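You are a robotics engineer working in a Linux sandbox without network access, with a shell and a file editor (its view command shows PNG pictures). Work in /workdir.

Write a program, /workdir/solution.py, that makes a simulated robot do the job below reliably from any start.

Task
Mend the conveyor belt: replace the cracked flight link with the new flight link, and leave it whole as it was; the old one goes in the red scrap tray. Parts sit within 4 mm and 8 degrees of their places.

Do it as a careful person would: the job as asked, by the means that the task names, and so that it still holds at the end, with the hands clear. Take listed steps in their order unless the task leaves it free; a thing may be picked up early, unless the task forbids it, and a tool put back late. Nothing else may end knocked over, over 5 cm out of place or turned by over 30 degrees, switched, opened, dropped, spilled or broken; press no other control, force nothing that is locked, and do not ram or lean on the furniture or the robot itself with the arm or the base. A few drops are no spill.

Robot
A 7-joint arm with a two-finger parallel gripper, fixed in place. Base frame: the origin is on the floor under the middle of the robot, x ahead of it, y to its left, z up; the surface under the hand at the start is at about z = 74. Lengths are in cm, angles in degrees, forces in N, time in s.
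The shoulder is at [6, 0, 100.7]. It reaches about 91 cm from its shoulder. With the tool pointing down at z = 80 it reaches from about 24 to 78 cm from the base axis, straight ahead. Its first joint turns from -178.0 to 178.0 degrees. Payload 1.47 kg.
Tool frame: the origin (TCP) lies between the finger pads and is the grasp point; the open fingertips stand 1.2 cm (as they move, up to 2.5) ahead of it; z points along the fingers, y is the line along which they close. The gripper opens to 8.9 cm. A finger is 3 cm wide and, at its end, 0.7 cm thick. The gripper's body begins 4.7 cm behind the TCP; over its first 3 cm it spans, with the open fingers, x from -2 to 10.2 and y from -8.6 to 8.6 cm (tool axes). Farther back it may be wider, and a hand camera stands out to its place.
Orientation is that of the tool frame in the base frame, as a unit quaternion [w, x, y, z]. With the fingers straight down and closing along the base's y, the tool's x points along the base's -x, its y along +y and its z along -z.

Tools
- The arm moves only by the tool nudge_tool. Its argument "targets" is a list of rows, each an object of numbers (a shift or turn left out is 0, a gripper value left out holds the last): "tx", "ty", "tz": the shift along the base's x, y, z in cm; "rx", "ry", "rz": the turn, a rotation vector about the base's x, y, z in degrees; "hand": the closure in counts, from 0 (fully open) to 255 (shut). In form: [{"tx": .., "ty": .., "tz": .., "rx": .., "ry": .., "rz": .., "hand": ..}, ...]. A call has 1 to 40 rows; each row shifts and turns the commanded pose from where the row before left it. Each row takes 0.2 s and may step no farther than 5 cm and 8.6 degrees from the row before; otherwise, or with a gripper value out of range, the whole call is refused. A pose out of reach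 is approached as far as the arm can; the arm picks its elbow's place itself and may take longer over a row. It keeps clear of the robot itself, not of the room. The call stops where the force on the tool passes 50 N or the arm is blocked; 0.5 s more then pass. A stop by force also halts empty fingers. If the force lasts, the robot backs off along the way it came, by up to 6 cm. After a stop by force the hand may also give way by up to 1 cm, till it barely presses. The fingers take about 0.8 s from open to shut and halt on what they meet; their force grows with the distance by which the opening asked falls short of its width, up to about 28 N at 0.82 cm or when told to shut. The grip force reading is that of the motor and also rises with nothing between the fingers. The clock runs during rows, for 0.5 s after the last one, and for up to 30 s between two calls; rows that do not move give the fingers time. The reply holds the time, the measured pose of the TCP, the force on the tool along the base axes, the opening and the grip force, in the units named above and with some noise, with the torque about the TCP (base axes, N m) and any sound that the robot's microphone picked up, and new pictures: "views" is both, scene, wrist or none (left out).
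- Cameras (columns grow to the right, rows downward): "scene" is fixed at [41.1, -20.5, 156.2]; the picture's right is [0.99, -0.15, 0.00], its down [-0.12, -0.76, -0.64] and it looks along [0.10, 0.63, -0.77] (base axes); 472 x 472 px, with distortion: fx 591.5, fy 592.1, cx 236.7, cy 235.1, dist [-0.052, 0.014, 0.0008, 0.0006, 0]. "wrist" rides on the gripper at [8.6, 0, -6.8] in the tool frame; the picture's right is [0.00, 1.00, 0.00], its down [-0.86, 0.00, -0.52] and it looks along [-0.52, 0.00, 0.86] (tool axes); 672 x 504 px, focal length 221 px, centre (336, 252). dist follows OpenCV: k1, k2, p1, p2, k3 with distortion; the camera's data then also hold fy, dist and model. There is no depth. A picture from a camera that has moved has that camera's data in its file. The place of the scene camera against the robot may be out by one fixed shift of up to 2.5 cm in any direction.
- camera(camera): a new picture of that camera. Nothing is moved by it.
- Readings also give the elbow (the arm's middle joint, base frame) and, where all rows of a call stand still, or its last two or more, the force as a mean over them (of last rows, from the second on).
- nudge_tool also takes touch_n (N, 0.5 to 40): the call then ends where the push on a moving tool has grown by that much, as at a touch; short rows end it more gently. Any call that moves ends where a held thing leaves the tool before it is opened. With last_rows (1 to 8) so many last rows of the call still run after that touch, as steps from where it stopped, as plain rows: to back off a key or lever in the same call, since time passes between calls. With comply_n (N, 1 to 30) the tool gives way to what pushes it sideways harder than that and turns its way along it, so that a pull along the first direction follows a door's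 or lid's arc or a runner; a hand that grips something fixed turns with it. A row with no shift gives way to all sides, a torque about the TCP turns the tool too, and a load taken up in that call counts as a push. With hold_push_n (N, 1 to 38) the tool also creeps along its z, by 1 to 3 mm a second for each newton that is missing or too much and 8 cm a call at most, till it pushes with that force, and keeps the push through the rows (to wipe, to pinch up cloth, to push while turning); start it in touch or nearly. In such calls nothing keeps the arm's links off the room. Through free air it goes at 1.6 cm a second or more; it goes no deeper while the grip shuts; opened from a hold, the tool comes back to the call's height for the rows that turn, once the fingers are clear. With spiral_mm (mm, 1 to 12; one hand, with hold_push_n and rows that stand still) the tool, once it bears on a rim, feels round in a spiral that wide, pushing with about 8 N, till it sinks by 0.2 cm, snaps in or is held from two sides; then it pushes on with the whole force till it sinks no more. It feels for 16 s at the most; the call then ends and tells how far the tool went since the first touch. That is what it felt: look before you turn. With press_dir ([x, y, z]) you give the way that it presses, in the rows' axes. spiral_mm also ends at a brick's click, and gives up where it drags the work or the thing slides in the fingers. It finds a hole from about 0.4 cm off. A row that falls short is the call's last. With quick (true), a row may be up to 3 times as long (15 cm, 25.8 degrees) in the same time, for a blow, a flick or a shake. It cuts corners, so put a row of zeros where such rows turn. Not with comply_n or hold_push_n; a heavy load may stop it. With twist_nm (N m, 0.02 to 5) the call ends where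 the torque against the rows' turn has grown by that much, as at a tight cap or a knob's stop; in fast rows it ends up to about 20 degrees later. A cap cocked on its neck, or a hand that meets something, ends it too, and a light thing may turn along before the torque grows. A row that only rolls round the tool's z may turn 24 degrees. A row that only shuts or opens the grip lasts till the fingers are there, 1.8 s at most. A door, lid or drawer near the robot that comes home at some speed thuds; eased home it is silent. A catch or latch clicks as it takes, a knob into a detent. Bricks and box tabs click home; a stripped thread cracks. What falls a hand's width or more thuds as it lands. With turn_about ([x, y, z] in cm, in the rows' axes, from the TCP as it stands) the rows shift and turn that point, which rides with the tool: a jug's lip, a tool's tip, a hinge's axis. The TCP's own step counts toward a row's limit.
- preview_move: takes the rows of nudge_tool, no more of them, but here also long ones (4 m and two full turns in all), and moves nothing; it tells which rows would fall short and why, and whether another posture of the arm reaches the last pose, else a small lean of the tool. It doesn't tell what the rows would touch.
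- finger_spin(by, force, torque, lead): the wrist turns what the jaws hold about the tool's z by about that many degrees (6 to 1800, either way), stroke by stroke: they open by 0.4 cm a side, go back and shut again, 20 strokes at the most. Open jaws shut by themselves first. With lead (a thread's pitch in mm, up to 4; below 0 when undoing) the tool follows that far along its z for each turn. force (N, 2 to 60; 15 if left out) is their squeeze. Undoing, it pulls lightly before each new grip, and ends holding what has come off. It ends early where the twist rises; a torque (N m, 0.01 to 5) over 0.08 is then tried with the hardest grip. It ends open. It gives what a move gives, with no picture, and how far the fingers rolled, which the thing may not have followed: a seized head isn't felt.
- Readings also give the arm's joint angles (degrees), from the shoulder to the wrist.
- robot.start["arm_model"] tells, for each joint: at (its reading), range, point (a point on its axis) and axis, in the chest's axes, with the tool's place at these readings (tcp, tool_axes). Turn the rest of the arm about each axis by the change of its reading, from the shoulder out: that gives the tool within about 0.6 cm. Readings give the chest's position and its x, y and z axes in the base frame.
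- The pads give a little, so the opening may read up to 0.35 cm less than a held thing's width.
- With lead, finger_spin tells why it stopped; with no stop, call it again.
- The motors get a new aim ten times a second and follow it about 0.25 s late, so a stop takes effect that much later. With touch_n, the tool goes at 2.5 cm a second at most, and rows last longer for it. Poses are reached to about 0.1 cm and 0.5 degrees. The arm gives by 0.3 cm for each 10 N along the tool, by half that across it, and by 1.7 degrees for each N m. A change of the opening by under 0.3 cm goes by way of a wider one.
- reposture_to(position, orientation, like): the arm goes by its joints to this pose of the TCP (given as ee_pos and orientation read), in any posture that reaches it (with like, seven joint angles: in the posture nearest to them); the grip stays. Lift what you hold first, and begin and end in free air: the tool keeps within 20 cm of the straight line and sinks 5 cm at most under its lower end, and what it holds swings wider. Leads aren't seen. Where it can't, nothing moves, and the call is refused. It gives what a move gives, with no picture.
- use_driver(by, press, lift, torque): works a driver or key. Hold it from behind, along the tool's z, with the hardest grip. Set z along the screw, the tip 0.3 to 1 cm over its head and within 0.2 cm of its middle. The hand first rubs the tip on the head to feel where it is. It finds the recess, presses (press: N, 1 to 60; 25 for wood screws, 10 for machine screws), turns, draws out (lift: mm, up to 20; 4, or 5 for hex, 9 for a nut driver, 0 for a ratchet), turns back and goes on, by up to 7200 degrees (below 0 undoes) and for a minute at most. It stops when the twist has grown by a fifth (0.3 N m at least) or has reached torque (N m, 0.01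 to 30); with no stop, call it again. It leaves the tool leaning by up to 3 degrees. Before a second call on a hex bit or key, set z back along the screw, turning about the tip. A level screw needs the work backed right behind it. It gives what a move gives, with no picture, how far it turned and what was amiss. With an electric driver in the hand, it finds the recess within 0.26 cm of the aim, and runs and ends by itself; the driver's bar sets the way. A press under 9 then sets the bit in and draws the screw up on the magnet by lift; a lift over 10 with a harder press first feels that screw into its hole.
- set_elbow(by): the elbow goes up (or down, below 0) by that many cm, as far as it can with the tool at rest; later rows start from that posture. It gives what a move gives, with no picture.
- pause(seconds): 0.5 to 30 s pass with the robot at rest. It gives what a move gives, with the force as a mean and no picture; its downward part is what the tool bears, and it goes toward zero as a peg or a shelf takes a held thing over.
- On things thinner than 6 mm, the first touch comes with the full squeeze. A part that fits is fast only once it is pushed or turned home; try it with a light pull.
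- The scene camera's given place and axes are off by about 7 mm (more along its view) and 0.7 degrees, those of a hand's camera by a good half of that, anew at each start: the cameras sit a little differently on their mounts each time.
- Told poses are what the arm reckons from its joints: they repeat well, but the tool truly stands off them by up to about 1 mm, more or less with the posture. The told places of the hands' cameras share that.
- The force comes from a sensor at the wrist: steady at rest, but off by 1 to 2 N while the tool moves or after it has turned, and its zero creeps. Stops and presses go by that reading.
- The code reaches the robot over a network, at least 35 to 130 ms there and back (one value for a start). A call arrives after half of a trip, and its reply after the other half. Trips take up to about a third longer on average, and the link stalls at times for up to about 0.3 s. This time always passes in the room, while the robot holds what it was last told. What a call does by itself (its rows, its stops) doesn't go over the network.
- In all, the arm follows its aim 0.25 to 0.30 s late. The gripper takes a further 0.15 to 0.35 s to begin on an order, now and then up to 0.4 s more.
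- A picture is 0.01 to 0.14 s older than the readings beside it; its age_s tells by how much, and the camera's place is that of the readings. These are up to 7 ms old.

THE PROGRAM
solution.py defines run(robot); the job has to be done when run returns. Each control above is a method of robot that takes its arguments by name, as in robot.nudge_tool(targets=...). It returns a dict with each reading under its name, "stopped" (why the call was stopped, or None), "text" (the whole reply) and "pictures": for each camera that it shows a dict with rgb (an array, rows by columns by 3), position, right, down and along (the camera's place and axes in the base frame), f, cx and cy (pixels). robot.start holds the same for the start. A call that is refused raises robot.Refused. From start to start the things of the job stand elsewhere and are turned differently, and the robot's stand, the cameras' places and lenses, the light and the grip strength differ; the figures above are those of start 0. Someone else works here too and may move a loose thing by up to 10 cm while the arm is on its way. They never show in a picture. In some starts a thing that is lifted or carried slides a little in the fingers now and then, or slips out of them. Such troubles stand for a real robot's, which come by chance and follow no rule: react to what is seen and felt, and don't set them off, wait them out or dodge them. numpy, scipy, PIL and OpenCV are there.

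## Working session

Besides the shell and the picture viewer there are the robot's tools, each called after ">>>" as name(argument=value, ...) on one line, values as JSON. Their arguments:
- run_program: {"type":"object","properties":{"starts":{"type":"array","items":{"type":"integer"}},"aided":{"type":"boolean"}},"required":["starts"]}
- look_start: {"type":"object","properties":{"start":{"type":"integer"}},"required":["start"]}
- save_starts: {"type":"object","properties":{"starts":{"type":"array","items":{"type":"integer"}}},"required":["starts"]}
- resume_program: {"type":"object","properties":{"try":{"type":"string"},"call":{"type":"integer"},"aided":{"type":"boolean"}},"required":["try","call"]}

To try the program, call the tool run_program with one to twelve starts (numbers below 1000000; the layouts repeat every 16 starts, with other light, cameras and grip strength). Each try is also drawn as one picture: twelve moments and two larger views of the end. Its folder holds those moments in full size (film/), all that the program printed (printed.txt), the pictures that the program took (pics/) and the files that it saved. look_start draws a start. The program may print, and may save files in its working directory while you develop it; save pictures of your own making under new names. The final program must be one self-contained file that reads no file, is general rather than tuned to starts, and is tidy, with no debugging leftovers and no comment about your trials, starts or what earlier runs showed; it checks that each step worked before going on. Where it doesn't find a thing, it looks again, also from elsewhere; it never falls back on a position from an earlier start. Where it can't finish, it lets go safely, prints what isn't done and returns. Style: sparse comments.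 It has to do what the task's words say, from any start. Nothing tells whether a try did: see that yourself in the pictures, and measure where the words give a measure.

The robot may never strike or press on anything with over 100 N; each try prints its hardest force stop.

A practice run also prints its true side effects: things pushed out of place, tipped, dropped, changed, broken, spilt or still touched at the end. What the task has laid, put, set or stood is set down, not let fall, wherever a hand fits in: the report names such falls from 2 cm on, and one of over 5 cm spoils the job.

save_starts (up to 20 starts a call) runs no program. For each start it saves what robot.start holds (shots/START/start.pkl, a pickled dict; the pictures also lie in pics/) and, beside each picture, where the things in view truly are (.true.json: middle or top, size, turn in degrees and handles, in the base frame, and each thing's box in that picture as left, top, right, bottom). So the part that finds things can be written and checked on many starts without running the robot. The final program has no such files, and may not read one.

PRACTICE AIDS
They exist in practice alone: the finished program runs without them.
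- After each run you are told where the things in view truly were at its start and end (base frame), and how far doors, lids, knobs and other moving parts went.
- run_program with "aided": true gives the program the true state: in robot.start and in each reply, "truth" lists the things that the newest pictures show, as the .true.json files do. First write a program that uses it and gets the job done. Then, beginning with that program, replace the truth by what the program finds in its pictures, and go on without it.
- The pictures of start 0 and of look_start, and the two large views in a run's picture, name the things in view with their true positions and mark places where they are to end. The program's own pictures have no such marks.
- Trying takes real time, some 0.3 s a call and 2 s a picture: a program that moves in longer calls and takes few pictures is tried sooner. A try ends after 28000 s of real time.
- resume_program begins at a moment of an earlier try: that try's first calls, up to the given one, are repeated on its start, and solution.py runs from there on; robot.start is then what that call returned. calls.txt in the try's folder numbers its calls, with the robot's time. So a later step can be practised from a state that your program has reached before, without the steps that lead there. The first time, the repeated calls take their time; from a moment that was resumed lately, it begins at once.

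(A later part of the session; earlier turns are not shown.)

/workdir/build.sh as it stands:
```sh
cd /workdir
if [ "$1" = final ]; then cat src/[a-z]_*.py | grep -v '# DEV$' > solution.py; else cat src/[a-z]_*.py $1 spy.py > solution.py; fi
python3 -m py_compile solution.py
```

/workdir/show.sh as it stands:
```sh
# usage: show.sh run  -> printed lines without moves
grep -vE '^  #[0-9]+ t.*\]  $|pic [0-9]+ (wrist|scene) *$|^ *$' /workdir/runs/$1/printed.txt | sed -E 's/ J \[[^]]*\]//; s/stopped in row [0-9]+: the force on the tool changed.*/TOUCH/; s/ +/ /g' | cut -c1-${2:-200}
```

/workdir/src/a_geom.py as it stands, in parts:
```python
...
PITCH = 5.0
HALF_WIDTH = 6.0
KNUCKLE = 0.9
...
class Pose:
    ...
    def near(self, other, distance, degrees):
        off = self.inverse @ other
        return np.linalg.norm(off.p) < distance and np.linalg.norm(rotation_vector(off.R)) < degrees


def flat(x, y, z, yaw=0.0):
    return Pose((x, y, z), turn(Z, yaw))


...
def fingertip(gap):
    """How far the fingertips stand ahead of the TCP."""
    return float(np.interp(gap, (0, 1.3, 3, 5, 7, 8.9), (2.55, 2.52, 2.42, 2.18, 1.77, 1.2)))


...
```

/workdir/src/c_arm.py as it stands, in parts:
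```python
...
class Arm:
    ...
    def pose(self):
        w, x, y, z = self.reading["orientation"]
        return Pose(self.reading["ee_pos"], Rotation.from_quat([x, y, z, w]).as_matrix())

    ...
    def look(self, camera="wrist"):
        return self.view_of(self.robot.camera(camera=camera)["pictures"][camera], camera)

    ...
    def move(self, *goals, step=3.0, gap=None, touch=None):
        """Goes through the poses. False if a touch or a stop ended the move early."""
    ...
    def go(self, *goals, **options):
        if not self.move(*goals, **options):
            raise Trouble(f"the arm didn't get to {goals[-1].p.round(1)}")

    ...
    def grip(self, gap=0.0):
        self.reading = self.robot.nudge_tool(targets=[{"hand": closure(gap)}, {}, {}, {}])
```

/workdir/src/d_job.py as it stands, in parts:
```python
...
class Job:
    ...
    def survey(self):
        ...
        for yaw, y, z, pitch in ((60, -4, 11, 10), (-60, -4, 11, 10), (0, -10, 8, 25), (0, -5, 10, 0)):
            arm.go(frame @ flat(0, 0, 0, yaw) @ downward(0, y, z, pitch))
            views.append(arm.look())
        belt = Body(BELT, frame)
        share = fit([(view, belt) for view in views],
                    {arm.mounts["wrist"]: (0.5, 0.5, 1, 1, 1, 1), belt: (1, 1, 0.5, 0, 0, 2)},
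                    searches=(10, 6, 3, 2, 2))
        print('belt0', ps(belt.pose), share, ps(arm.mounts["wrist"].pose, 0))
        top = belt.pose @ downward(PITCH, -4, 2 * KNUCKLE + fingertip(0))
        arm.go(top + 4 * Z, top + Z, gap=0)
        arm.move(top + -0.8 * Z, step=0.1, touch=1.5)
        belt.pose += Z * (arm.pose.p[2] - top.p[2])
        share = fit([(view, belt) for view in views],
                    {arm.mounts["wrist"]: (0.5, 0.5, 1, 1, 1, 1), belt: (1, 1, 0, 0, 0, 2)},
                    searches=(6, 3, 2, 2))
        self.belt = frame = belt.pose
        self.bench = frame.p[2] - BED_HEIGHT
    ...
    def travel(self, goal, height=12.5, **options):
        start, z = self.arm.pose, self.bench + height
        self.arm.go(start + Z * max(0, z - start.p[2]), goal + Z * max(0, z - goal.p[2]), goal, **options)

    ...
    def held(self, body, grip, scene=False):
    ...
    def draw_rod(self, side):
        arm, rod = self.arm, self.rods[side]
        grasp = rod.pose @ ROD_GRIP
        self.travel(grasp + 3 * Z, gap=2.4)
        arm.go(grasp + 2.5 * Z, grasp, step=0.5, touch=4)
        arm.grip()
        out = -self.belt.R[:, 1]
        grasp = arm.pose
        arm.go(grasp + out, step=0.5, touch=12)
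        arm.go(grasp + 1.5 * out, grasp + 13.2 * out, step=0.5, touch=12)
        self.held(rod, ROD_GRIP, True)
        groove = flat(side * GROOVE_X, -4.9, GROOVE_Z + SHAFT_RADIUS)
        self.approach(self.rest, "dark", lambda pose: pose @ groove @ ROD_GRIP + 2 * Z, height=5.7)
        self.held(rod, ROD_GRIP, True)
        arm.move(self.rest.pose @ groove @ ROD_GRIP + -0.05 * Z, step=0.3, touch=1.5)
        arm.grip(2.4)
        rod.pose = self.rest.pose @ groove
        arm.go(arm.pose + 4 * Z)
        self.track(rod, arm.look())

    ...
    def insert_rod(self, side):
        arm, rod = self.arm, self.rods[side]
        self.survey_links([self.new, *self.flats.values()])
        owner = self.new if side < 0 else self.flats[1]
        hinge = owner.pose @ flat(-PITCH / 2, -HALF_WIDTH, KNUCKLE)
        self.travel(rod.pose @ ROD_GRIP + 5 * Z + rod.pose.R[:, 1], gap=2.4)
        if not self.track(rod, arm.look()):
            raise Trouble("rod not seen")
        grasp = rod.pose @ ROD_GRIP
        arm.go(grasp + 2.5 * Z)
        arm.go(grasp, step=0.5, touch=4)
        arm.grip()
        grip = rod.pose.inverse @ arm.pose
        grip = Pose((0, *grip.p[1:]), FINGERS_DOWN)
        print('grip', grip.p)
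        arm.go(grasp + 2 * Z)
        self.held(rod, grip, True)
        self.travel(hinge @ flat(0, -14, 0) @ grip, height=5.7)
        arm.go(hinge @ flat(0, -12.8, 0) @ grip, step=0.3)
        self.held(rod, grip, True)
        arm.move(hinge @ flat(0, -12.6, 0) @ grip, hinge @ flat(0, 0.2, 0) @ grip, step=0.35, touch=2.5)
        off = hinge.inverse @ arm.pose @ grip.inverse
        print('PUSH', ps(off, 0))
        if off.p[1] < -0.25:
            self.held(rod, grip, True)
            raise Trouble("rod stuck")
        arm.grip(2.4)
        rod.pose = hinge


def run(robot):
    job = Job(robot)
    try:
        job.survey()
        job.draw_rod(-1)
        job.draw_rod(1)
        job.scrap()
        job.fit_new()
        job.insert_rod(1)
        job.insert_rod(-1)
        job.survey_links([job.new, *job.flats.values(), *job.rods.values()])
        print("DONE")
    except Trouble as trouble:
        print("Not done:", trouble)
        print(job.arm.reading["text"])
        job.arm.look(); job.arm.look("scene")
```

>>> run_program(starts=[1,3,4], aided=true)

```text
start 1: the program ran to its end; ended at 160 s after 104 calls; force stops 0; side effects: hinge rod is still touched; picture: runs/009_start1/film.png
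truly, at the start (base frame, cm): flat belt link middle [43.1, 36.1, 77.9], turned -45.0 degrees; flat belt link middle [46.7, 32.5, 77.9], turned -45.0 degrees; flat belt link middle [53.7, 25.5, 77.9], turned -45.0 degrees; flat belt link middle [57.3, 21.9, 77.9], turned -45.0 degrees; new flight link middle [35.2, 60.7, 76.7], turned 122.0 degrees; white hinge rod middle [44.1, 33.5, 77.8], turned -45.0 degrees; white hinge rod middle [47.7, 30.0, 77.8], turned -45.0 degrees; white hinge rod middle [51.2, 26.5, 77.8], turned -45.0 degrees; white hinge rod middle [54.7, 22.9, 77.8], turned -45.0 degrees; cracked flight link middle [50.2, 29.0, 79.7], turned -45.0 degrees; scrap tray top [67.2, 5.0, 74.4], turned -45.0 degrees; red scrap tray middle [67.2, 5.0, 76.0], turned -45.0 degrees; rod rest middle [26.9, 29.7, 75.1], turned -45.0 degrees
truly, at the end (base frame, cm): flat belt link middle [43.1, 36.2, 77.9], turned -45.0 degrees; flat belt link middle [46.6, 32.6, 77.9], turned -46.0 degrees; flat belt link middle [53.8, 25.5, 77.9], turned -44.0 degrees; flat belt link middle [57.3, 21.9, 77.9], turned -45.0 degrees; new flight link middle [50.2, 29.1, 79.7], turned -45.0 degrees; white hinge rod middle [44.1, 33.7, 77.8], turned -46.0 degrees; white hinge rod middle [39.5, 21.5, 77.7], turned -44.0 degrees; white hinge rod middle [51.2, 26.5, 77.9], turned -44.0 degrees; white hinge rod middle [54.8, 22.9, 77.8], turned -44.0 degrees; cracked flight link middle [65.9, 5.3, 77.1], turned -45.0 degrees; scrap tray top [67.2, 5.0, 74.4], turned -45.0 degrees; rod rest middle [26.9, 29.7, 75.1], turned -45.0 degrees; red scrap tray middle [67.2, 5.0, 76.0], turned -45.0 degrees; belt leaflet middle [70.6, 43.8, 87.3], turned -55.0 degrees

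start 3: the program ran to its end; ended at 183 s after 114 calls; force stops 0; side effects: none; picture: runs/009_start3/film.png
truly, at the start (base frame, cm): flat belt link middle [50.2, 50.2, 77.9], turned -45.0 degrees; flat belt link middle [53.7, 46.7, 77.9], turned -45.0 degrees; flat belt link middle [60.8, 39.6, 77.9], turned -45.0 degrees; flat belt link middle [64.3, 36.1, 77.9], turned -45.0 degrees; new flight link middle [40.5, 67.8, 76.7], turned -171.0 degrees; white hinge rod middle [51.2, 47.7, 77.8], turned -45.0 degrees; white hinge rod middle [54.7, 44.2, 77.8], turned -45.0 degrees; white hinge rod middle [58.3, 40.6, 77.8], turned -45.0 degrees; white hinge rod middle [61.8, 37.1, 77.8], turned -45.0 degrees; cracked flight link middle [57.3, 43.2, 79.7], turned -45.0 degrees; scrap tray top [74.2, 19.1, 74.4], turned -45.0 degrees; rod rest middle [33.9, 43.9, 75.1], turned -45.0 degrees; red scrap tray middle [74.2, 19.1, 76.0], turned -45.0 degrees
truly, at the end (base frame, cm): flat belt link middle [50.2, 50.3, 77.9], turned -45.0 degrees; flat belt link middle [53.8, 46.6, 77.9], turned -45.0 degrees; flat belt link middle [60.9, 39.6, 77.9], turned -46.0 degrees; flat belt link middle [64.4, 36.1, 77.9], turned -45.0 degrees; new flight link middle [57.4, 43.1, 79.7], turned -46.0 degrees; white hinge rod middle [51.3, 47.7, 77.9], turned -45.0 degrees; white hinge rod middle [54.9, 44.2, 77.8], turned -45.0 degrees; white hinge rod middle [58.4, 40.6, 77.8], turned -46.0 degrees; white hinge rod middle [61.8, 37.0, 77.8], turned -46.0 degrees; cracked flight link middle [72.6, 19.1, 77.1], turned -45.0 degrees; scrap tray top [74.2, 19.1, 74.4], turned -45.0 degrees; rod rest middle [33.9, 43.9, 75.1], turned -45.0 degrees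; red scrap tray middle [74.2, 19.1, 76.0], turned -45.0 degrees; belt leaflet middle [84.8, 60.3, 87.3], turned -57.0 degrees

start 4: the program ran to its end; ended at 106 s after 67 calls; force stops 0; side effects: flight link is still touched; picture: runs/009_start4/film.png
truly, at the start (base frame, cm): flat belt link middle [43.1, 57.3, 77.9], turned -45.0 degrees; flat belt link middle [46.6, 53.8, 77.9], turned -45.0 degrees; flat belt link middle [53.7, 46.7, 77.9], turned -45.0 degrees; flat belt link middle [57.3, 43.2, 77.9], turned -45.0 degrees; new flight link middle [39.2, 75.4, 76.7], turned 81.0 degrees; white hinge rod middle [44.1, 54.8, 77.8], turned -45.0 degrees; white hinge rod middle [47.7, 51.2, 77.8], turned -45.0 degrees; white hinge rod middle [51.2, 47.7, 77.8], turned -45.0 degrees; white hinge rod middle [54.7, 44.2, 77.8], turned -45.0 degrees; cracked flight link middle [50.2, 50.2, 79.7], turned -45.0 degrees; scrap tray top [67.2, 26.2, 74.4], turned -45.0 degrees; red scrap tray middle [67.2, 26.2, 76.0], turned -45.0 degrees
truly, at the end (base frame, cm): flat belt link middle [43.1, 57.4, 77.9], turned -45.0 degrees; flat belt link middle [46.7, 53.8, 77.9], turned -46.0 degrees; flat belt link middle [53.7, 46.7, 77.9], turned -45.0 degrees; flat belt link middle [57.3, 43.2, 77.9], turned -45.0 degrees; new flight link middle [28.9, 65.7, 77.2], turned 80.0 degrees; white hinge rod middle [44.2, 54.9, 77.8], turned -46.0 degrees; white hinge rod middle [25.4, 52.4, 75.9], turned -46.0 degrees; white hinge rod middle [28.4, 49.4, 75.9], turned -45.0 degrees; cracked flight link middle [65.7, 26.5, 77.1], turned -45.0 degrees; scrap tray top [67.2, 26.2, 74.4], turned -45.0 degrees; rod rest middle [26.9, 51.0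, 75.1], turned -45.0 degrees
```

```bash
cd /workdir; for r in runs/009*; do echo $r; ./show.sh $(basename $r) | grep -E 'belt|PECK|PUSH|grasp|spot|links|DONE|Not|MOVED'; done
```

```text
runs/009_start1
belt0 [14.97 56.05 77.03] [0. 0. 0.22] 0.8698929961089494 [-0.33 0.44 0.45] [ 0.01 0.22 -0.07]
belt [14.97 56.06 76.88] [0. 0. 0.21] 0.8543335761107065 [-0.33 0.38 0.6 ] [ 0.01 0.22 -0.07]
links 0.9444444444444444 ['[-10.05 0.01 -0. ] [ 0. 0. -0.15]', '[-5.06 -0.02 -0. ] [-0. 0. -0.9]', '[ 5.08 -0.05 -0. ] [-0. -0. 0.36]', '[10.04 -0.04 -0. ] [ 0. -0. -0.08]']
grasp (0, 0, 0)
PECK 0 [ 0.03 -0.02 -0.04] [-0.3 0.12 -0.2 ]
links 0.8610169491525423 ['[ 0.01 -0.05 -0. ] [-0. -0. -0.3]', '[-10.06 0.01 -0. ] [ 0. 0. -0.13]', '[-5.07 -0.02 -0. ] [ 0. 0. -0.92]', '[ 5.02 -0.04 -0. ] [ 0. -0. 0.46]', '[ 9.98 -0.03 -0. ] [ 0. -
PUSH [ 0.05 0.04 -0.04] [-0.3 -0.12 -0.03]
links 0.8440677966101695 ['[ 0.09 0.02 -0. ] [-0. -0. 0.78]', '[-10.03 0.02 -0. ] [ 0. 0. -0.13]', '[-5.05 -0.01 -0. ] [ 0. 0. -0.92]', '[ 5.12 0.02 -0. ] [ 0. -0. 0.89]', '[10.04 -0. -0. ] [ 0. -0. 0
PUSH [ -0.03 -11.85 0.01] [ 0.04 0.11 -0.09]
Not done: rod stuck
grasp_force: 21.5
runs/009_start3
belt0 [10.03 71.04 77. ] [ 0. -0. -0.11] 0.8016528925619835 [-0.06 -0.18 0.56] [-0.15 -0.32 0.34]
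belt [10.03 71.05 76.9 ] [ 0. -0. -0.11] 0.7911750825861256 [-0.06 -0.22 0.66] [-0.14 -0.32 0.34]
links 0.8922077922077922 ['[-10.07 0. -0. ] [ 0. 0. -0.13]', '[-5.08 -0.03 -0. ] [ 0. 0. -1.19]', '[ 5.09 -0.08 -0. ] [ 0. -0. -0.52]', '[10.03 -0.04 -0. ] [ 0. -0. -0.33]']
grasp (0, -20, 0)
spot [-19.98 69.11 73.9 ] [ -0. -0. -126.77]
grasp (0, 0, 0)
PECK 0 [ 0.03 -0.02 -0.07] [-0.15 0.11 0.3 ]
links 0.8179723502304147 ['[ 0.05 -0.06 -0. ] [-0. 0. 0.58]', '[-10.02 -0. -0. ] [ 0. 0. -0.1]', '[-5.04 -0.04 -0. ] [ 0. 0. -1.22]', '[ 5.06 -0.09 -0. ] [ 0. -0. -0.52]', '[10.02 -0.05 -0. ] [ 0. -0.
PUSH [-0.01 0.1 0. ] [ 0.04 0.11 -0.06]
links 0.8213879408418657 ['[ 0.13 0. -0. ] [-0. 0. -0.25]', '[-10.03 0.01 -0. ] [ 0. 0. -0.14]', '[-5.05 -0.02 -0. ] [ 0. 0. -1.1]', '[ 5.11 0.01 -0. ] [ 0. -0. -0.83]', '[10.06 -0.05 -0. ] [ 0. -0. -
PUSH [-0.03 0.02 -0.07] [-0.19 0.45 -0.12]
links 0.8710337768679631 ['[ 0.12 0.02 -0. ] [-0. 0. -0.65]', '[-10.01 0.03 -0. ] [0. 0. 0.24]', '[-4.91 0.03 -0. ] [ 0. 0. -0.19]', '[ 5.11 0.03 -0. ] [ 0. -0. -0.78]', '[10.07 -0.02 -0. ] [ 0. -0. -
DONE
runs/009_start4
belt0 [-0.11 71.07 76.95] [ 0. -0. -0.07] 0.868421052631579 [0.12 0.03 0.12] [-0.1 -0.13 0.25]
belt [-0.11 71.07 76.86] [ 0. -0. -0.08] 0.8576895479550347 [ 0.12 -0.01 0.21] [-0.1 -0.12 0.25]
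links 0.9391979301423027 ['[-10.1 0.01 -0. ] [-0. -0. 0.03]', '[-5.07 0.01 -0. ] [ 0. -0. -1.04]', '[ 4.97 -0.06 -0. ] [-0. -0. 0.11]', '[10. -0.01 -0. ] [ 0. -0. 0.04]']
grasp (0, -5, -28)
spot [-26.11 67.11 73.86] [ 0. 0. 125.31]
Not done: the arm didn't get to [29.1 65.9 80.8]
grasp_force: 28.1
```

```bash
cd /workdir && grep -A3 belt0 runs/009_start1/printed.txt | cut -c1-200; ./show.sh 009_start1 | tail -62 | head -42; grep -A25 spot runs/009_start4/printed.txt | cut -c1-250
```

```text
belt0 [14.97 56.05 77.03] [0.   0.   0.22] 0.8698929961089494 [-0.33  0.44  0.45] [ 0.01  0.22 -0.07]
  #11 t17.0 [20.0, 52.05, 82.32] F [-1.3, 0.1, -0.2] g 0.0 J [26, 18, 0, 120, 0, 42, -18]  
  #12 t20.4 [19.99, 52.08, 81.23] F [0.4, -0.1, 0.1] g 0.0 J [26, 19, 0, 120, 0, 41, -18] stopped in row 14: the force on the tool changed by as much  
belt [14.97 56.06 76.88] [0.   0.   0.21] 0.8543335761107065 [-0.33  0.38  0.6 ] [ 0.01  0.22 -0.07]
held 0.92 [-0.08 -1.57 1.88] [-1.72 -0. -0.27]
 #39 t62.4 [0.11, 33.45, 77.63] F [0.4, 0.1, 0.6] g 1.27 TOUCH
 #42 pic 18 wrist white[-0.0, 40.02, 75.9]y0t90
track 0.97 [ 0.09 35.08 75.77] [-0. 0. 0.33]
track 0.86 [15.02 55.95 76.88] [0. 0. 0.4]
 #49 pic 20 wrist crack[15.06, 56.07, 82.2]y1t1
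held 0.57 [-0.06 -0.13 5.06] [ 0.64 -0. 0.05]
 #51 pic 21 wrist crack[42.85, 50.35, 81.6]y0t0
track 0.95 [44. 51.2 73.84] [-0. 0. 0.19]
held 0.84 [-0.01 -0.16 4.98] [ 0.61 -0. -0.16]
 #53 t83.7 [42.82, 50.24, 79.29] F [-0.0, 0.6, -0.2] g 0.8 TOUCH
 #56 pic 23 wrist crack[42.85, 50.35, 77.1]y0t0
links 0.9444444444444444 ['[-10.05 0.01 -0. ] [ 0. 0. -0.15]', '[-5.06 -0.02 -0. ] [-0. 0. -0.9]', '[ 5.08 -0.05 -0. ] [-0. -0. 0.36]', '[10.04 -0.04 -0. ] [ 0. -0. -0.08]']
track 0.89 [-18.05 67.88 73.86] [ 0. -0. 167.7]
grasp (0, 0, 0)
track 0.78 [-18.04 67.87 73.84] [ 0. -0. 167.56]
 #64 pic 26 wrist new f[-17.96, 67.74, 77.7]y168t1
held 0.79 [ 0. -0.01 5.04] [ 0.51 0. -0.19]
 #66 pic 27 wrist new f[15.06, 56.07, 81.8]y0t0
held 0.62 [-0.04 -0.04 5.29] [ 0.6 0. -0.18]
 #68 t114.9 [14.98, 55.95, 82.13] F [-0.0, 0.1, 0.1] g 0.8 TOUCH
PECK 0 [ 0.03 -0.02 -0.04] [-0.3 0.12 -0.2 ]
 #71 pic 28 wrist new f[14.99, 56.0, 79.7]y0t0
links 0.8610169491525423 ['[ 0.01 -0.05 -0. ] [-0. -0. -0.3]', '[-10.06 0.01 -0. ] [ 0. 0. -0.13]', '[-5.07 -0.02 -0. ] [ 0. 0. -0.92]', '[ 5.02 -0.04 -0. ] [ 0. -0. 0.46]', '[ 9.98 -0.03 -0. ] [ 0. -
track 0.95 [ 0.09 35.08 75.77] [-0. 0. 0.33]
grip [ 0. -1.7 1.85]
 #78 pic 30 wrist white[0.14, 40.02, 77.9]y0t90
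held 0.93 [-0.04 -1.68 1.82] [-1.11 -0. 0.12]
held 0.93 [-0.04 -1.68 1.82] [-1.11 -0. 0.12]
 #82 pic 32 wrist white[17.61, 42.21, 78.0]y0t90
held 0.89 [-0.06 -1.67 1.89] [0.74 0. 0.1 ]
held 0.93 [-0.06 -1.67 1.87] [-0.87 0. 0.04]
PUSH [ 0.05 0.04 -0.04] [-0.3 -0.12 -0.03]
 #87 pic 34 wrist flat [20.08, 56.0, 77.9]y1t0 new f[15.06, 56.07, 79.7]y1t0 white[17.54, 55.01, 77.8]y1t90 white[22.56, 54.94, 77.8]y1t90
links 0.8440677966101695 ['[ 0.09 0.02 -0. ] [-0. -0. 0.78]', '[-10.03 0.02 -0. ] [ 0. 0. -0.13]', '[-5.05 -0.01 -0. ] [ 0. 0. -0.92]', '[ 5.12 0.02 -0. ] [ 0. -0. 0.89]', '[10.04 -0. -0. ] [ 0. -0. 0
track 0.95 [-3.92 35.08 75.78] [-0. 0. -0.07]
grip [ 0. -1.68 1.84]
 #94 pic 36 wrist white[-4.03, 39.95, 78.0]y0t90
held 0.92 [-0.04 -1.64 1.85] [-0.99 0. -0.36]
held 0.92 [-0.04 -1.64 1.85] [-0.99 0. -0.36]
 #98 pic 38 wrist white[12.73, 42.14, 77.7]y1t88
held 0.9 [-0.06 -1.65 1.91] [ 3.14 -0. -0.11]
spot [-26.11  67.11  73.86] [  0.     0.   125.31]
  #65 t105.9 [-26.08, 66.98, 80.24] F [0.4, 0.5, -0.9] g 0.81 J [62, 60, 21, 55, -24, 68, -88]  
Not done: the arm didn't get to [29.1 65.9 80.8]
t: 105.9
ee_pos: [28.92, 65.8, 80.24]
orientation: [0.035, 0.086, 0.996, -0.008]
wrist_force: [0.6, 0.1, -0.9]
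ft_torque: [-0.05, 0.1, 0.02]
finger_gap: 0.81
grasp_force: 28.1
joint angles: [61.6, 59.8, 20.7, 55.4, -23.7, 68.3, -88.5]
elbow: [17.6, 25.28, 111.18]
joints allow a turn about the tool's z of: [280.0, -90.0]
chest position: [0.01, 0.02, 100.69]
chest axes: [[1.0, 0.0, 0.0], [0.0, 1.0, 0.0], [0.0, 0.0, 1.0]]
  #66 pic 27 wrist new f[-26.02, 66.89, 77.2]y125t1
  #67 pic 28 scene 
                                                                                                                                                                                                                                                          
```

View /workdir/runs/009_start3/film.png

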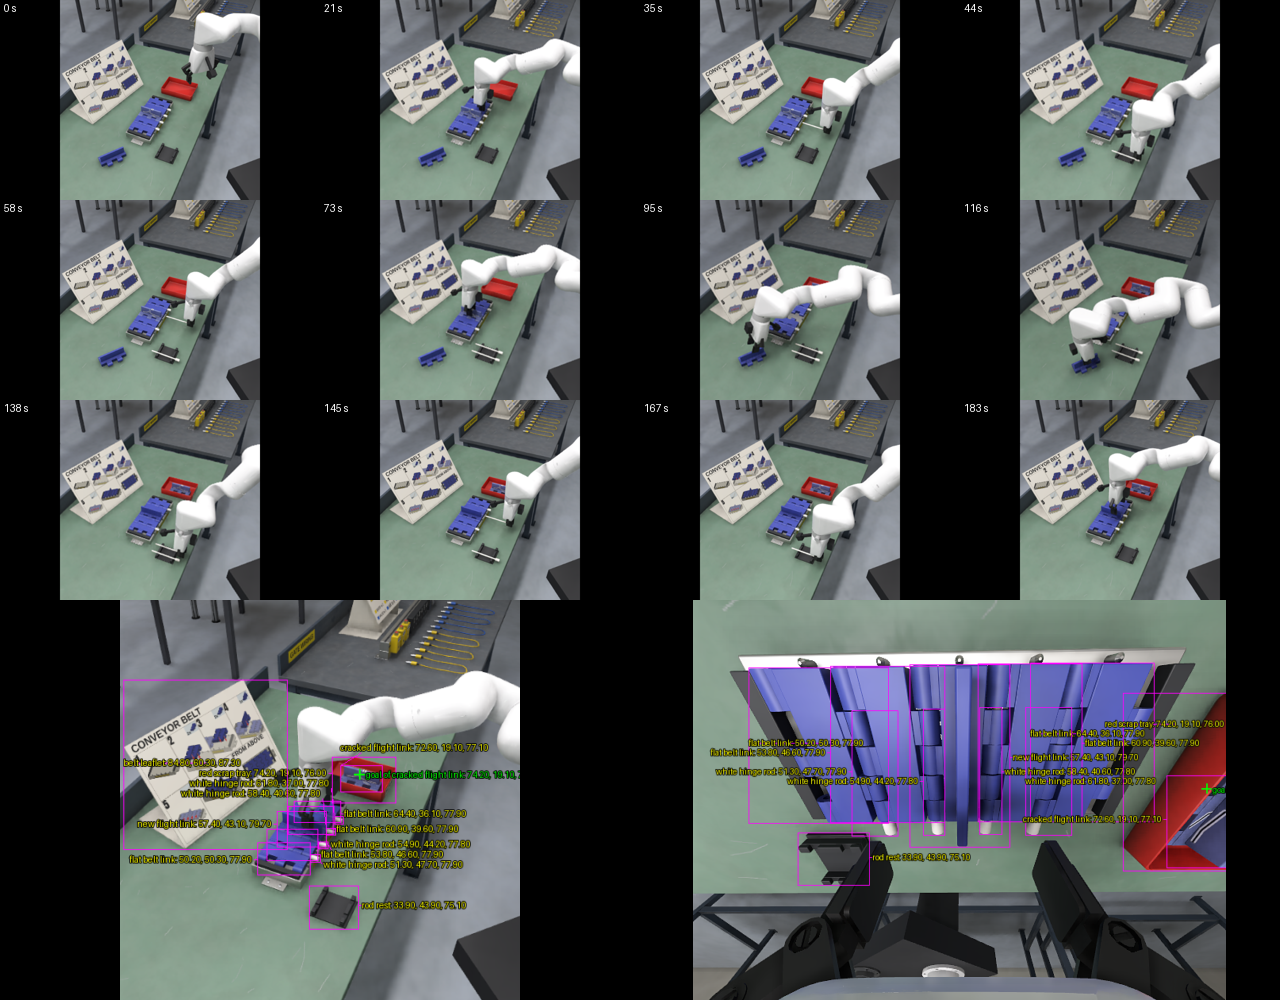

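```bash
cd /workdir && grep -B12 spot runs/009_start4/printed.txt | cut -c1-250; grep -A14 '#94 ' runs/009_start1/printed.txt | cut -c1-220
```

```text
  #57 t96.3 [-24.76, 78.44, 83.98] F [0.8, 1.3, -1.1] g 4.48 J [57, 59, 17, 62, -29, 33, -85]  
  #58 pic 24 wrist 
track 0.83 [-25.65  81.14  73.85] [ -0.     0.   125.45]
grasp (0, -5, -28)
  #59 t97.4 [-24.59, 79.03, 83.11] F [0.8, 0.9, -1.2] g 4.48 J [53, 62, 22, 58, -26, 36, -93]  
  #60 t99.8 [-25.34, 80.77, 79.62] F [-0.0, 0.1, -0.1] g 4.48 J [57, 73, 22, 43, -25, 39, -95]  
  #61 pic 25 wrist 
track 0.68 [-25.61  81.12  73.84] [ -0.    -0.   125.44]
  #62 t101.8 [-25.34, 80.94, 80.34] F [0.3, -0.3, 6.0] g 0.81 J [57, 72, 22, 43, -25, 39, -95]  
  #63 t102.8 [-25.41, 80.68, 80.35] F [-0.1, 0.9, 3.9] g 0.81 J [56, 71, 22, 45, -25, 38, -94]  
  #64 pic 26 wrist new f[-26.23, 81.81, 77.6]y126t28
held 0.78 [ 0.04 -0.08  5.96] [-4.64  0.    0.05]
spot [-26.11  67.11  73.86] [  0.     0.   125.31]
  #94 pic 36 wrist white[-4.03, 39.95, 78.0]y0t90
  #95 pic 37 scene 
held 0.92 [-0.04 -1.64  1.85] [-0.99  0.   -0.36]
held 0.92 [-0.04 -1.64  1.85] [-0.99  0.   -0.36]
  #96 t155.9 [12.99, 34.4, 79.57] F [0.1, -0.1, -0.1] g 1.27 J [22, -9, 8, 160, 2, 29, -18]  
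  #97 t157.4 [12.88, 35.56, 79.63] F [0.1, 0.1, -0.4] g 1.27 J [22, -8, 8, 158, 2, 29, -19]  
  #98 pic 38 wrist white[12.73, 42.14, 77.7]y1t88
  #99 pic 39 scene 
held 0.9 [-0.06 -1.65  1.91] [ 3.14 -0.   -0.11]
held 0.9 [-0.06 -1.61  1.95] [ 1.21 -0.   -0.16]
  #100 t159.3 [12.87, 36.5, 79.63] F [-0.3, -0.0, -0.3] g 1.27 J [22, -6, 8, 156, 2, 29, -17] stopped in row 5: the force on the tool changed by as much a 
PUSH [ -0.03 -11.85   0.01] [ 0.04  0.11 -0.09]
  #101 pic 40 wrist flat [20.01, 56.07, 77.9]y1t0 new f[14.92, 56.07, 79.7]y0t0 white[12.73, 43.13, 77.7]y1t88 white[17.47, 54.94, 77.9]y1t90
  #102 pic 41 scene 
held 0.92 [-0.06 -1.73  1.81] [ 3.71 -0.   -0.22]
```

```bash
cd /workdir && python3 - <<'E'
s=open('src/c_arm.py').read()
s=s.replace('''        if not self.move(*goals, **options):
            raise''','''        if self.move(*goals, **options):
            return
        if self.reading["stopped"] or not self.pose.near(goals[-1], 3, 10) or not self.move(goals[-1], **options):
            raise''')
open('src/c_arm.py','w').write(s)
s=open('src/d_job.py').read()
s=s.replace("2 * KNUCKLE + fingertip(0))","2 * KNUCKLE + fingertip(0) - 0.12)")
s=s.replace('''            arm.grip()
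            arm.go(grasp + 1 * Z)
''','''            if kind[2]:
                for gap in (3, 2.4, 1.8, 1.3):
                    arm.grip(gap)
                arm.look()
            arm.grip()
            arm.go(grasp + 1 * Z)
''')
s=s.replace('''        hinge = owner.pose @ flat(-PITCH / 2, -HALF_WIDTH, KNUCKLE)
''','''        hinge = Pose(owner.pose @ (-PITCH / 2, -HALF_WIDTH, KNUCKLE), self.belt.R)
''')
s=s.replace('''        self.travel(hinge @ flat(0, -14, 0) @ grip, height=5.7)
        arm.go(hinge @ flat(0, -12.8, 0) @ grip, step=0.3)
        self.held(rod, grip, True)
''','''        self.travel(hinge @ flat(0, -13.5, 0.6) @ grip, height=5.7)
        self.held(rod, grip, True)
        arm.go(*(hinge @ flat(0, y, z) @ grip for y, z in ((-12.15, 0.6), (-12.15, 0.6), (-12.15, -0.6), (-12.15, -0.6), (-12.15, -0.6), (-12.15, 0), (-13.2, 0), (-12.6, 0))), step=0.3)
        self.held(rod, grip, True)
''')
s=s.replace("arm.move(hinge @ flat(0, -12.6, 0) @ grip,","arm.move(hinge @ flat(0, -12.4, 0) @ grip,")
s=s.replace('''        print(job.arm.reading["text"])
        job.arm.look(); job.arm.look("scene")''','''        print(job.arm.reading["text"])
        job.arm.look(); job.arm.look("scene"); job.arm.move(job.arm.pose + 8 * Z); job.arm.look()''')
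open('src/d_job.py','w').write(s)
E
./build.sh
```

```text
(no output)
```

>>> run_program(starts=[1,2,4,5,6,7,8,9,10,11], aided=true)

```text
start 1: the program ran to its end; ended at 133 s after 84 calls; force stops 0; side effects: flight link is still touched; picture: runs/010_start1/film.png
truly, at the start (base frame, cm): flat belt link middle [43.1, 36.1, 77.9], turned -45.0 degrees; flat belt link middle [46.7, 32.5, 77.9], turned -45.0 degrees; flat belt link middle [53.7, 25.5, 77.9], turned -45.0 degrees; flat belt link middle [57.3, 21.9, 77.9], turned -45.0 degrees; new flight link middle [35.2, 60.7, 76.7], turned 122.0 degrees; white hinge rod middle [44.1, 33.5, 77.8], turned -45.0 degrees; white hinge rod middle [47.7, 30.0, 77.8], turned -45.0 degrees; white hinge rod middle [51.2, 26.5, 77.8], turned -45.0 degrees; white hinge rod middle [54.7, 22.9, 77.8], turned -45.0 degrees; cracked flight link middle [50.2, 29.0, 79.7], turned -45.0 degrees; scrap tray top [67.2, 5.0, 74.4], turned -45.0 degrees; red scrap tray middle [67.2, 5.0, 76.0], turned -45.0 degrees; rod rest middle [26.9, 29.7, 75.1], turned -45.0 degrees
truly, at the end (base frame, cm): flat belt link middle [43.2, 36.1, 77.9], turned -45.0 degrees; flat belt link middle [46.7, 32.4, 77.9], turned -45.0 degrees; flat belt link middle [53.8, 25.3, 77.9], turned -45.0 degrees; flat belt link middle [57.3, 21.9, 77.9], turned -45.0 degrees; new flight link middle [50.5, 29.3, 89.5], turned -45.0 degrees; white hinge rod middle [44.1, 33.5, 77.9], turned -45.0 degrees; white hinge rod middle [25.4, 31.3, 75.9], turned -45.0 degrees; white hinge rod middle [28.4, 28.3, 75.9], turned -45.0 degrees; white hinge rod middle [54.8, 22.8, 77.8], turned -45.0 degrees; cracked flight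 link middle [65.8, 5.1, 77.1], turned -44.0 degrees; scrap tray top [67.2, 5.0, 74.4], turned -45.0 degrees; belt leaflet middle [70.6, 43.8, 87.3], turned -55.0 degrees; rod rest middle [26.9, 29.8, 75.1], turned -45.0 degrees; red scrap tray middle [67.2, 5.0, 76.0], turned -45.0 degrees

start 2: the program ran to its end; ended at 161 s after 107 calls; force stops 0; side effects: hinge rod is still touched; picture: runs/010_start2/film.png
truly, at the start (base frame, cm): flat belt link middle [43.1, 50.2, 77.9], turned -45.0 degrees; flat belt link middle [46.7, 46.7, 77.9], turned -45.0 degrees; flat belt link middle [53.7, 39.6, 77.9], turned -45.0 degrees; flat belt link middle [57.3, 36.1, 77.9], turned -45.0 degrees; new flight link middle [35.9, 64.5, 76.7], turned 11.0 degrees; white hinge rod middle [44.1, 47.7, 77.8], turned -45.0 degrees; white hinge rod middle [47.7, 44.2, 77.8], turned -45.0 degrees; white hinge rod middle [51.2, 40.6, 77.8], turned -45.0 degrees; white hinge rod middle [54.7, 37.1, 77.8], turned -45.0 degrees; cracked flight link middle [50.2, 43.2, 79.7], turned -45.0 degrees; scrap tray top [67.2, 19.1, 74.4], turned -45.0 degrees; red scrap tray middle [67.2, 19.1, 76.0], turned -45.0 degrees
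truly, at the end (base frame, cm): flat belt link middle [43.1, 50.3, 77.9], turned -45.0 degrees; flat belt link middle [46.7, 46.7, 77.9], turned -46.0 degrees; flat belt link middle [53.0, 40.5, 83.8], turned -45.0 degrees; flat belt link middle [55.3, 38.2, 79.8], turned -45.0 degrees; new flight link middle [49.7, 43.7, 85.1], turned -44.0 degrees; white hinge rod middle [44.1, 47.8, 77.8], turned -45.0 degrees; white hinge rod middle [25.3, 45.3, 75.9], turned -45.0 degrees; white hinge rod middle [49.4, 39.1, 85.8], turned -45.0 degrees; white hinge rod middle [53.3, 38.6, 81.7], turned -45.0 degrees; cracked flight link middle [65.6, 19.3, 77.1], turned -45.0 degrees; scrap tray top [67.2, 19.1, 74.4], turned -45.0 degrees; rod rest middle [26.9, 43.9, 75.1], turned -45.0 degrees; red scrap tray middle [67.2, 19.1, 76.0], turned -45.0 degrees; belt leaflet middle [73.6, 63.4, 87.3], turned -32.0 degrees

start 4: the program ran to its end; ended at 200 s after 124 calls; force stops 0; side effects: none; picture: runs/010_start4/film.png
truly, at the start (base frame, cm): flat belt link middle [43.1, 57.3, 77.9], turned -45.0 degrees; flat belt link middle [46.6, 53.8, 77.9], turned -45.0 degrees; flat belt link middle [53.7, 46.7, 77.9], turned -45.0 degrees; flat belt link middle [57.3, 43.2, 77.9], turned -45.0 degrees; new flight link middle [39.2, 75.4, 76.7], turned 81.0 degrees; white hinge rod middle [44.1, 54.8, 77.8], turned -45.0 degrees; white hinge rod middle [47.7, 51.2, 77.8], turned -45.0 degrees; white hinge rod middle [51.2, 47.7, 77.8], turned -45.0 degrees; white hinge rod middle [54.7, 44.2, 77.8], turned -45.0 degrees; cracked flight link middle [50.2, 50.2, 79.7], turned -45.0 degrees; scrap tray top [67.2, 26.2, 74.4], turned -45.0 degrees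; red scrap tray middle [67.2, 26.2, 76.0], turned -45.0 degrees
truly, at the end (base frame, cm): flat belt link middle [43.1, 57.4, 77.9], turned -45.0 degrees; flat belt link middle [46.7, 53.8, 77.9], turned -45.0 degrees; flat belt link middle [53.8, 46.7, 77.9], turned -45.0 degrees; flat belt link middle [57.3, 43.2, 77.9], turned -45.0 degrees; new flight link middle [50.3, 50.2, 79.7], turned -45.0 degrees; white hinge rod middle [44.2, 54.8, 77.8], turned -45.0 degrees; white hinge rod middle [47.8, 51.3, 77.8], turned -45.0 degrees; white hinge rod middle [51.2, 47.7, 77.8], turned -45.0 degrees; white hinge rod middle [54.7, 44.2, 77.8], turned -45.0 degrees; cracked flight link middle [65.6, 26.4, 77.1], turned -44.0 degrees; scrap tray top [67.2, 26.2, 74.4], turned -45.0 degrees; rod rest middle [26.9, 50.9, 75.1], turned -45.0 degrees; belt leaflet middle [76.6, 58.5, 87.3], turned -49.0 degrees; red scrap tray middle [67.2, 26.2, 76.0], turned -45.0 degrees

start 5: the program ran to its end; ended at 204 s after 124 calls; force stops 0; side effects: none; picture: runs/010_start5/film.png
truly, at the start (base frame, cm): flat belt link middle [39.6, 53.8, 77.9], turned -45.0 degrees; flat belt link middle [43.1, 50.2, 77.9], turned -45.0 degrees; flat belt link middle [50.2, 43.2, 77.9], turned -45.0 degrees; flat belt link middle [53.7, 39.6, 77.9], turned -45.0 degrees; new flight link middle [27.3, 65.2, 76.7], turned 0.0 degrees; white hinge rod middle [40.6, 51.2, 77.8], turned -45.0 degrees; white hinge rod middle [44.1, 47.7, 77.8], turned -45.0 degrees; white hinge rod middle [47.7, 44.2, 77.8], turned -45.0 degrees; white hinge rod middle [51.2, 40.6, 77.8], turned -45.0 degrees; cracked flight link middle [46.7, 46.7, 79.7], turned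 -45.0 degrees; scrap tray top [63.6, 22.7, 74.4], turned -45.0 degrees; red scrap tray middle [63.6, 22.7, 76.0], turned -45.0 degrees
truly, at the end (base frame, cm): flat belt link middle [39.6, 53.8, 77.9], turned -45.0 degrees; flat belt link middle [43.2, 50.2, 77.9], turned -45.0 degrees; flat belt link middle [50.3, 43.1, 77.9], turned -45.0 degrees; flat belt link middle [53.7, 39.6, 77.9], turned -45.0 degrees; new flight link middle [46.8, 46.6, 79.7], turned -45.0 degrees; white hinge rod middle [40.7, 51.2, 77.9], turned -45.0 degrees; white hinge rod middle [44.3, 47.7, 77.8], turned -45.0 degrees; white hinge rod middle [47.8, 44.1, 77.8], turned -45.0 degrees; white hinge rod middle [51.2, 40.6, 77.8], turned -45.0 degrees; cracked flight link middle [62.2, 22.9, 77.1], turned -45.0 degrees; scrap tray top [63.6, 22.7, 74.4], turned -45.0 degrees; rod rest middle [23.3, 47.4, 75.1], turned -45.0 degrees; red scrap tray middle [63.6, 22.7, 76.0], turned -45.0 degrees; belt leaflet middle [72.5, 59.2, 87.3], turned -61.0 degrees

start 6: the program ran to its end; ended at 162 s after 103 calls; force stops 0; side effects: hinge rod is still touched; picture: runs/010_start6/film.png
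truly, at the start (base frame, cm): flat belt link middle [32.5, 46.7, 77.9], turned -45.0 degrees; flat belt link middle [36.0, 43.1, 77.9], turned -45.0 degrees; flat belt link middle [43.1, 36.1, 77.9], turned -45.0 degrees; flat belt link middle [46.7, 32.5, 77.9], turned -45.0 degrees; new flight link middle [14.2, 59.4, 76.7], turned -174.0 degrees; white hinge rod middle [33.5, 44.2, 77.8], turned -45.0 degrees; white hinge rod middle [37.1, 40.6, 77.8], turned -45.0 degrees; white hinge rod middle [40.6, 37.1, 77.8], turned -45.0 degrees; white hinge rod middle [44.1, 33.5, 77.8], turned -45.0 degrees; cracked flight link middle [39.6, 39.6, 79.7], turned -45.0 degrees; scrap tray top [56.6, 15.6, 74.4], turned -45.0 degrees; rod rest middle [16.2, 40.3, 75.1], turned -45.0 degrees
truly, at the end (base frame, cm): flat belt link middle [32.5, 46.7, 77.9], turned -45.0 degrees; flat belt link middle [36.0, 43.2, 77.9], turned -46.0 degrees; flat belt link middle [42.5, 36.8, 83.9], turned -45.0 degrees; flat belt link middle [44.7, 34.6, 79.8], turned -45.0 degrees; new flight link middle [39.2, 40.1, 85.3], turned -45.0 degrees; white hinge rod middle [33.5, 44.2, 77.8], turned -46.0 degrees; white hinge rod middle [14.9, 41.7, 75.9], turned -45.0 degrees; white hinge rod middle [40.3, 36.8, 86.0], turned -45.0 degrees; white hinge rod middle [42.8, 35.0, 81.8], turned -45.0 degrees; cracked flight link middle [55.3, 15.6, 77.1], turned -45.0 degrees; scrap tray top [56.6, 15.6, 74.4], turned -45.0 degrees; rod rest middle [16.2, 40.3, 75.1], turned -45.0 degrees; red scrap tray middle [56.6, 15.6, 76.0], turned -45.0 degrees; belt leaflet middle [49.6, 61.3, 87.3], turned -33.0 degrees

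start 7: the program ran to its end; ended at 167 s after 108 calls; force stops 0; side effects: hinge rod is still touched; picture: runs/010_start7/film.png
truly, at the start (base frame, cm): flat belt link middle [36.0, 57.3, 77.9], turned -45.0 degrees; flat belt link middle [39.6, 53.8, 77.9], turned -45.0 degrees; flat belt link middle [46.7, 46.7, 77.9], turned -45.0 degrees; flat belt link middle [50.2, 43.2, 77.9], turned -45.0 degrees; new flight link middle [27.8, 72.4, 76.7], turned -91.0 degrees; white hinge rod middle [37.0, 54.8, 77.8], turned -45.0 degrees; white hinge rod middle [40.6, 51.2, 77.8], turned -45.0 degrees; white hinge rod middle [44.1, 47.7, 77.8], turned -45.0 degrees; white hinge rod middle [47.7, 44.2, 77.8], turned -45.0 degrees; cracked flight link middle [43.1, 50.2, 79.7], turned -45.0 degrees; scrap tray top [60.1, 26.2, 74.4], turned -45.0 degrees; rod rest middle [19.8, 50.9, 75.1], turned -45.0 degrees
truly, at the end (base frame, cm): flat belt link middle [36.0, 57.4, 77.9], turned -45.0 degrees; flat belt link middle [39.5, 53.8, 77.9], turned -46.0 degrees; flat belt link middle [46.0, 47.4, 83.7], turned -46.0 degrees; flat belt link middle [48.2, 45.2, 79.7], turned -46.0 degrees; new flight link middle [42.7, 50.7, 85.0], turned -44.0 degrees; white hinge rod middle [18.4, 52.4, 75.9], turned -46.0 degrees; white hinge rod middle [42.3, 46.0, 85.8], turned -46.0 degrees; white hinge rod middle [46.2, 45.6, 81.7], turned -47.0 degrees; cracked flight link middle [58.6, 26.0, 77.1], turned -45.0 degrees; scrap tray top [60.1, 26.2, 74.4], turned -45.0 degrees; rod rest middle [19.8, 50.9, 75.1], turned -45.0 degrees; red scrap tray middle [60.1, 26.2, 76.0], turned -45.0 degrees; belt leaflet middle [69.1, 68.1, 87.3],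 turned -31.0 degrees

start 8: the program ran to its end; ended at 176 s after 107 calls; force stops 0; side effects: none; picture: runs/010_start8/film.png
truly, at the start (base frame, cm): flat belt link middle [46.7, 39.6, 77.9], turned -45.0 degrees; flat belt link middle [50.2, 36.1, 77.9], turned -45.0 degrees; flat belt link middle [57.3, 29.0, 77.9], turned -45.0 degrees; flat belt link middle [60.8, 25.5, 77.9], turned -45.0 degrees; new flight link middle [37.1, 57.0, 76.7], turned -105.0 degrees; white hinge rod middle [47.7, 37.1, 77.8], turned -45.0 degrees; white hinge rod middle [51.2, 33.6, 77.8], turned -45.0 degrees; white hinge rod middle [54.7, 30.0, 77.8], turned -45.0 degrees; white hinge rod middle [58.3, 26.5, 77.8], turned -45.0 degrees; cracked flight link middle [53.7, 32.5, 79.7], turned -45.0 degrees; scrap tray top [70.7, 8.5, 74.4], turned -45.0 degrees; rod rest middle [30.4, 33.2, 75.1], turned -45.0 degrees
truly, at the end (base frame, cm): flat belt link middle [46.7, 39.6, 77.9], turned -45.0 degrees; flat belt link middle [50.4, 36.0, 77.9], turned -45.0 degrees; flat belt link middle [57.4, 29.0, 77.9], turned -45.0 degrees; flat belt link middle [60.8, 25.5, 77.9], turned -45.0 degrees; new flight link middle [53.9, 32.5, 79.7], turned -45.0 degrees; white hinge rod middle [47.8, 37.0, 77.9], turned -45.0 degrees; white hinge rod middle [51.4, 33.5, 77.8], turned -45.0 degrees; white hinge rod middle [54.9, 30.0, 77.8], turned -45.0 degrees; white hinge rod middle [58.3, 26.5, 77.8], turned -45.0 degrees; cracked flight link middle [69.2, 8.5, 77.1], turned -45.0 degrees; scrap tray top [70.7, 8.5, 74.4], turned -45.0 degrees; rod rest middle [30.4, 33.2, 75.1], turned -45.0 degrees; red scrap tray middle [70.7, 8.5, 76.0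], turned -45.0 degrees; belt leaflet middle [75.0, 53.2, 87.3], turned -61.0 degrees

start 9: the program ran to its end; ended at 109 s after 69 calls; force stops 0; side effects: none; picture: runs/010_start9/film.png
truly, at the start (base frame, cm): flat belt link middle [43.1, 43.2, 77.9], turned -45.0 degrees; flat belt link middle [46.7, 39.6, 77.9], turned -45.0 degrees; flat belt link middle [53.7, 32.5, 77.9], turned -45.0 degrees; flat belt link middle [57.3, 29.0, 77.9], turned -45.0 degrees; new flight link middle [33.9, 58.5, 76.7], turned -139.0 degrees; white hinge rod middle [44.1, 40.6, 77.8], turned -45.0 degrees; white hinge rod middle [47.7, 37.1, 77.8], turned -45.0 degrees; white hinge rod middle [51.2, 33.6, 77.8], turned -45.0 degrees; white hinge rod middle [54.7, 30.0, 77.8], turned -45.0 degrees; cracked flight link middle [50.2, 36.1, 79.7], turned -45.0 degrees; scrap tray top [67.2, 12.0, 74.4], turned -45.0 degrees; red scrap tray middle [67.2, 12.0, 76.0], turned -45.0 degrees
truly, at the end (base frame, cm): flat belt link middle [43.1, 43.2, 77.9], turned -45.0 degrees; flat belt link middle [46.6, 39.7, 77.9], turned -46.0 degrees; flat belt link middle [53.7, 32.5, 77.9], turned -45.0 degrees; flat belt link middle [57.3, 29.0, 77.9], turned -45.0 degrees; new flight link middle [38.4, 54.6, 76.7], turned -112.0 degrees; white hinge rod middle [44.1, 40.7, 77.8], turned -46.0 degrees; white hinge rod middle [25.4, 38.3, 75.9], turned -45.0 degrees; white hinge rod middle [28.3, 35.3, 75.9], turned -45.0 degrees; white hinge rod middle [54.7, 30.0, 77.8], turned -45.0 degrees; cracked flight link middle [65.7, 12.2, 77.1], turned -45.0 degrees; scrap tray top [67.2, 12.0, 74.4], turned -45.0 degrees; rod rest middle [26.9, 36.8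, 75.1], turned -45.0 degrees; belt leaflet middle [74.8, 55.7, 87.3], turned -51.0 degrees; red scrap tray middle [67.2, 12.0, 76.0], turned -45.0 degrees

start 10: the program ran to its end; ended at 206 s after 132 calls; force stops 0; side effects: hinge rod is still touched; picture: runs/010_start10/film.png
truly, at the start (base frame, cm): flat belt link middle [46.6, 53.8, 77.9], turned -45.0 degrees; flat belt link middle [50.2, 50.2, 77.9], turned -45.0 degrees; flat belt link middle [57.3, 43.2, 77.9], turned -45.0 degrees; flat belt link middle [60.8, 39.6, 77.9], turned -45.0 degrees; new flight link middle [34.7, 67.0, 76.7], turned 52.0 degrees; white hinge rod middle [47.7, 51.2, 77.8], turned -45.0 degrees; white hinge rod middle [51.2, 47.7, 77.8], turned -45.0 degrees; white hinge rod middle [54.7, 44.2, 77.8], turned -45.0 degrees; white hinge rod middle [58.3, 40.6, 77.8], turned -45.0 degrees; cracked flight link middle [53.7, 46.7, 79.7], turned -45.0 degrees; scrap tray top [70.7, 22.7, 74.4], turned -45.0 degrees; rod rest middle [30.4, 47.4, 75.1], turned -45.0 degrees
truly, at the end (base frame, cm): flat belt link middle [48.5, 51.9, 79.7], turned -45.0 degrees; flat belt link middle [50.9, 49.5, 83.3], turned -41.0 degrees; flat belt link middle [55.7, 44.6, 79.9], turned -46.0 degrees; flat belt link middle [59.1, 41.4, 78.3], turned -43.0 degrees; new flight link middle [54.3, 46.2, 84.5], turned -49.0 degrees; white hinge rod middle [49.0, 49.8, 81.4], turned -44.0 degrees; white hinge rod middle [50.3, 46.6, 85.5], turned -45.0 degrees; white hinge rod middle [53.6, 45.3, 81.5], turned -45.0 degrees; white hinge rod middle [56.5, 42.4, 78.5], turned -20.0 degrees; cracked flight link middle [69.5, 22.4, 77.1], turned -45.0 degrees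; scrap tray top [70.7, 22.7, 74.4], turned -45.0 degrees; rod rest middle [30.4, 47.4, 75.1], turned -45.0 degrees; belt leaflet middle [73.2, 62.1, 87.3], turned -31.0 degrees; red scrap tray middle [70.7, 22.7, 76.0], turned -45.0 degrees

start 11: the program ran to its end; ended at 181 s after 109 calls; force stops 0; side effects: none; picture: runs/010_start11/film.png
truly, at the start (base frame, cm): flat belt link middle [43.1, 43.2, 77.9], turned -45.0 degrees; flat belt link middle [46.7, 39.6, 77.9], turned -45.0 degrees; flat belt link middle [53.7, 32.5, 77.9], turned -45.0 degrees; flat belt link middle [57.3, 29.0, 77.9], turned -45.0 degrees; new flight link middle [30.1, 57.2, 76.7], turned -72.0 degrees; white hinge rod middle [44.1, 40.6, 77.8], turned -45.0 degrees; white hinge rod middle [47.7, 37.1, 77.8], turned -45.0 degrees; white hinge rod middle [51.2, 33.6, 77.8], turned -45.0 degrees; white hinge rod middle [54.7, 30.0, 77.8], turned -45.0 degrees; cracked flight link middle [50.2, 36.1, 79.7], turned -45.0 degrees; scrap tray top [67.2, 12.0, 74.4], turned -45.0 degrees; red scrap tray middle [67.2, 12.0, 76.0], turned -45.0 degrees
truly, at the end (base frame, cm): flat belt link middle [43.1, 43.2, 77.9], turned -45.0 degrees; flat belt link middle [46.8, 39.6, 77.9], turned -45.0 degrees; flat belt link middle [53.8, 32.6, 77.9], turned -45.0 degrees; flat belt link middle [57.3, 29.0, 77.9], turned -45.0 degrees; new flight link middle [50.3, 36.0, 79.7], turned -45.0 degrees; white hinge rod middle [44.2, 40.6, 77.9], turned -45.0 degrees; white hinge rod middle [47.8, 37.1, 77.8], turned -45.0 degrees; white hinge rod middle [51.3, 33.6, 77.8], turned -45.0 degrees; white hinge rod middle [54.8, 30.0, 77.8], turned -45.0 degrees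; cracked flight link middle [65.7, 12.2, 77.1], turned -45.0 degrees; scrap tray top [67.2, 12.0, 74.4], turned -45.0 degrees; rod rest middle [26.9, 36.8, 75.1], turned -45.0 degrees; red scrap tray middle [67.2, 12.0, 76.0], turned -45.0 degrees; belt leaflet middle [74.8, 53.8, 87.3], turned -50.0 degrees
```

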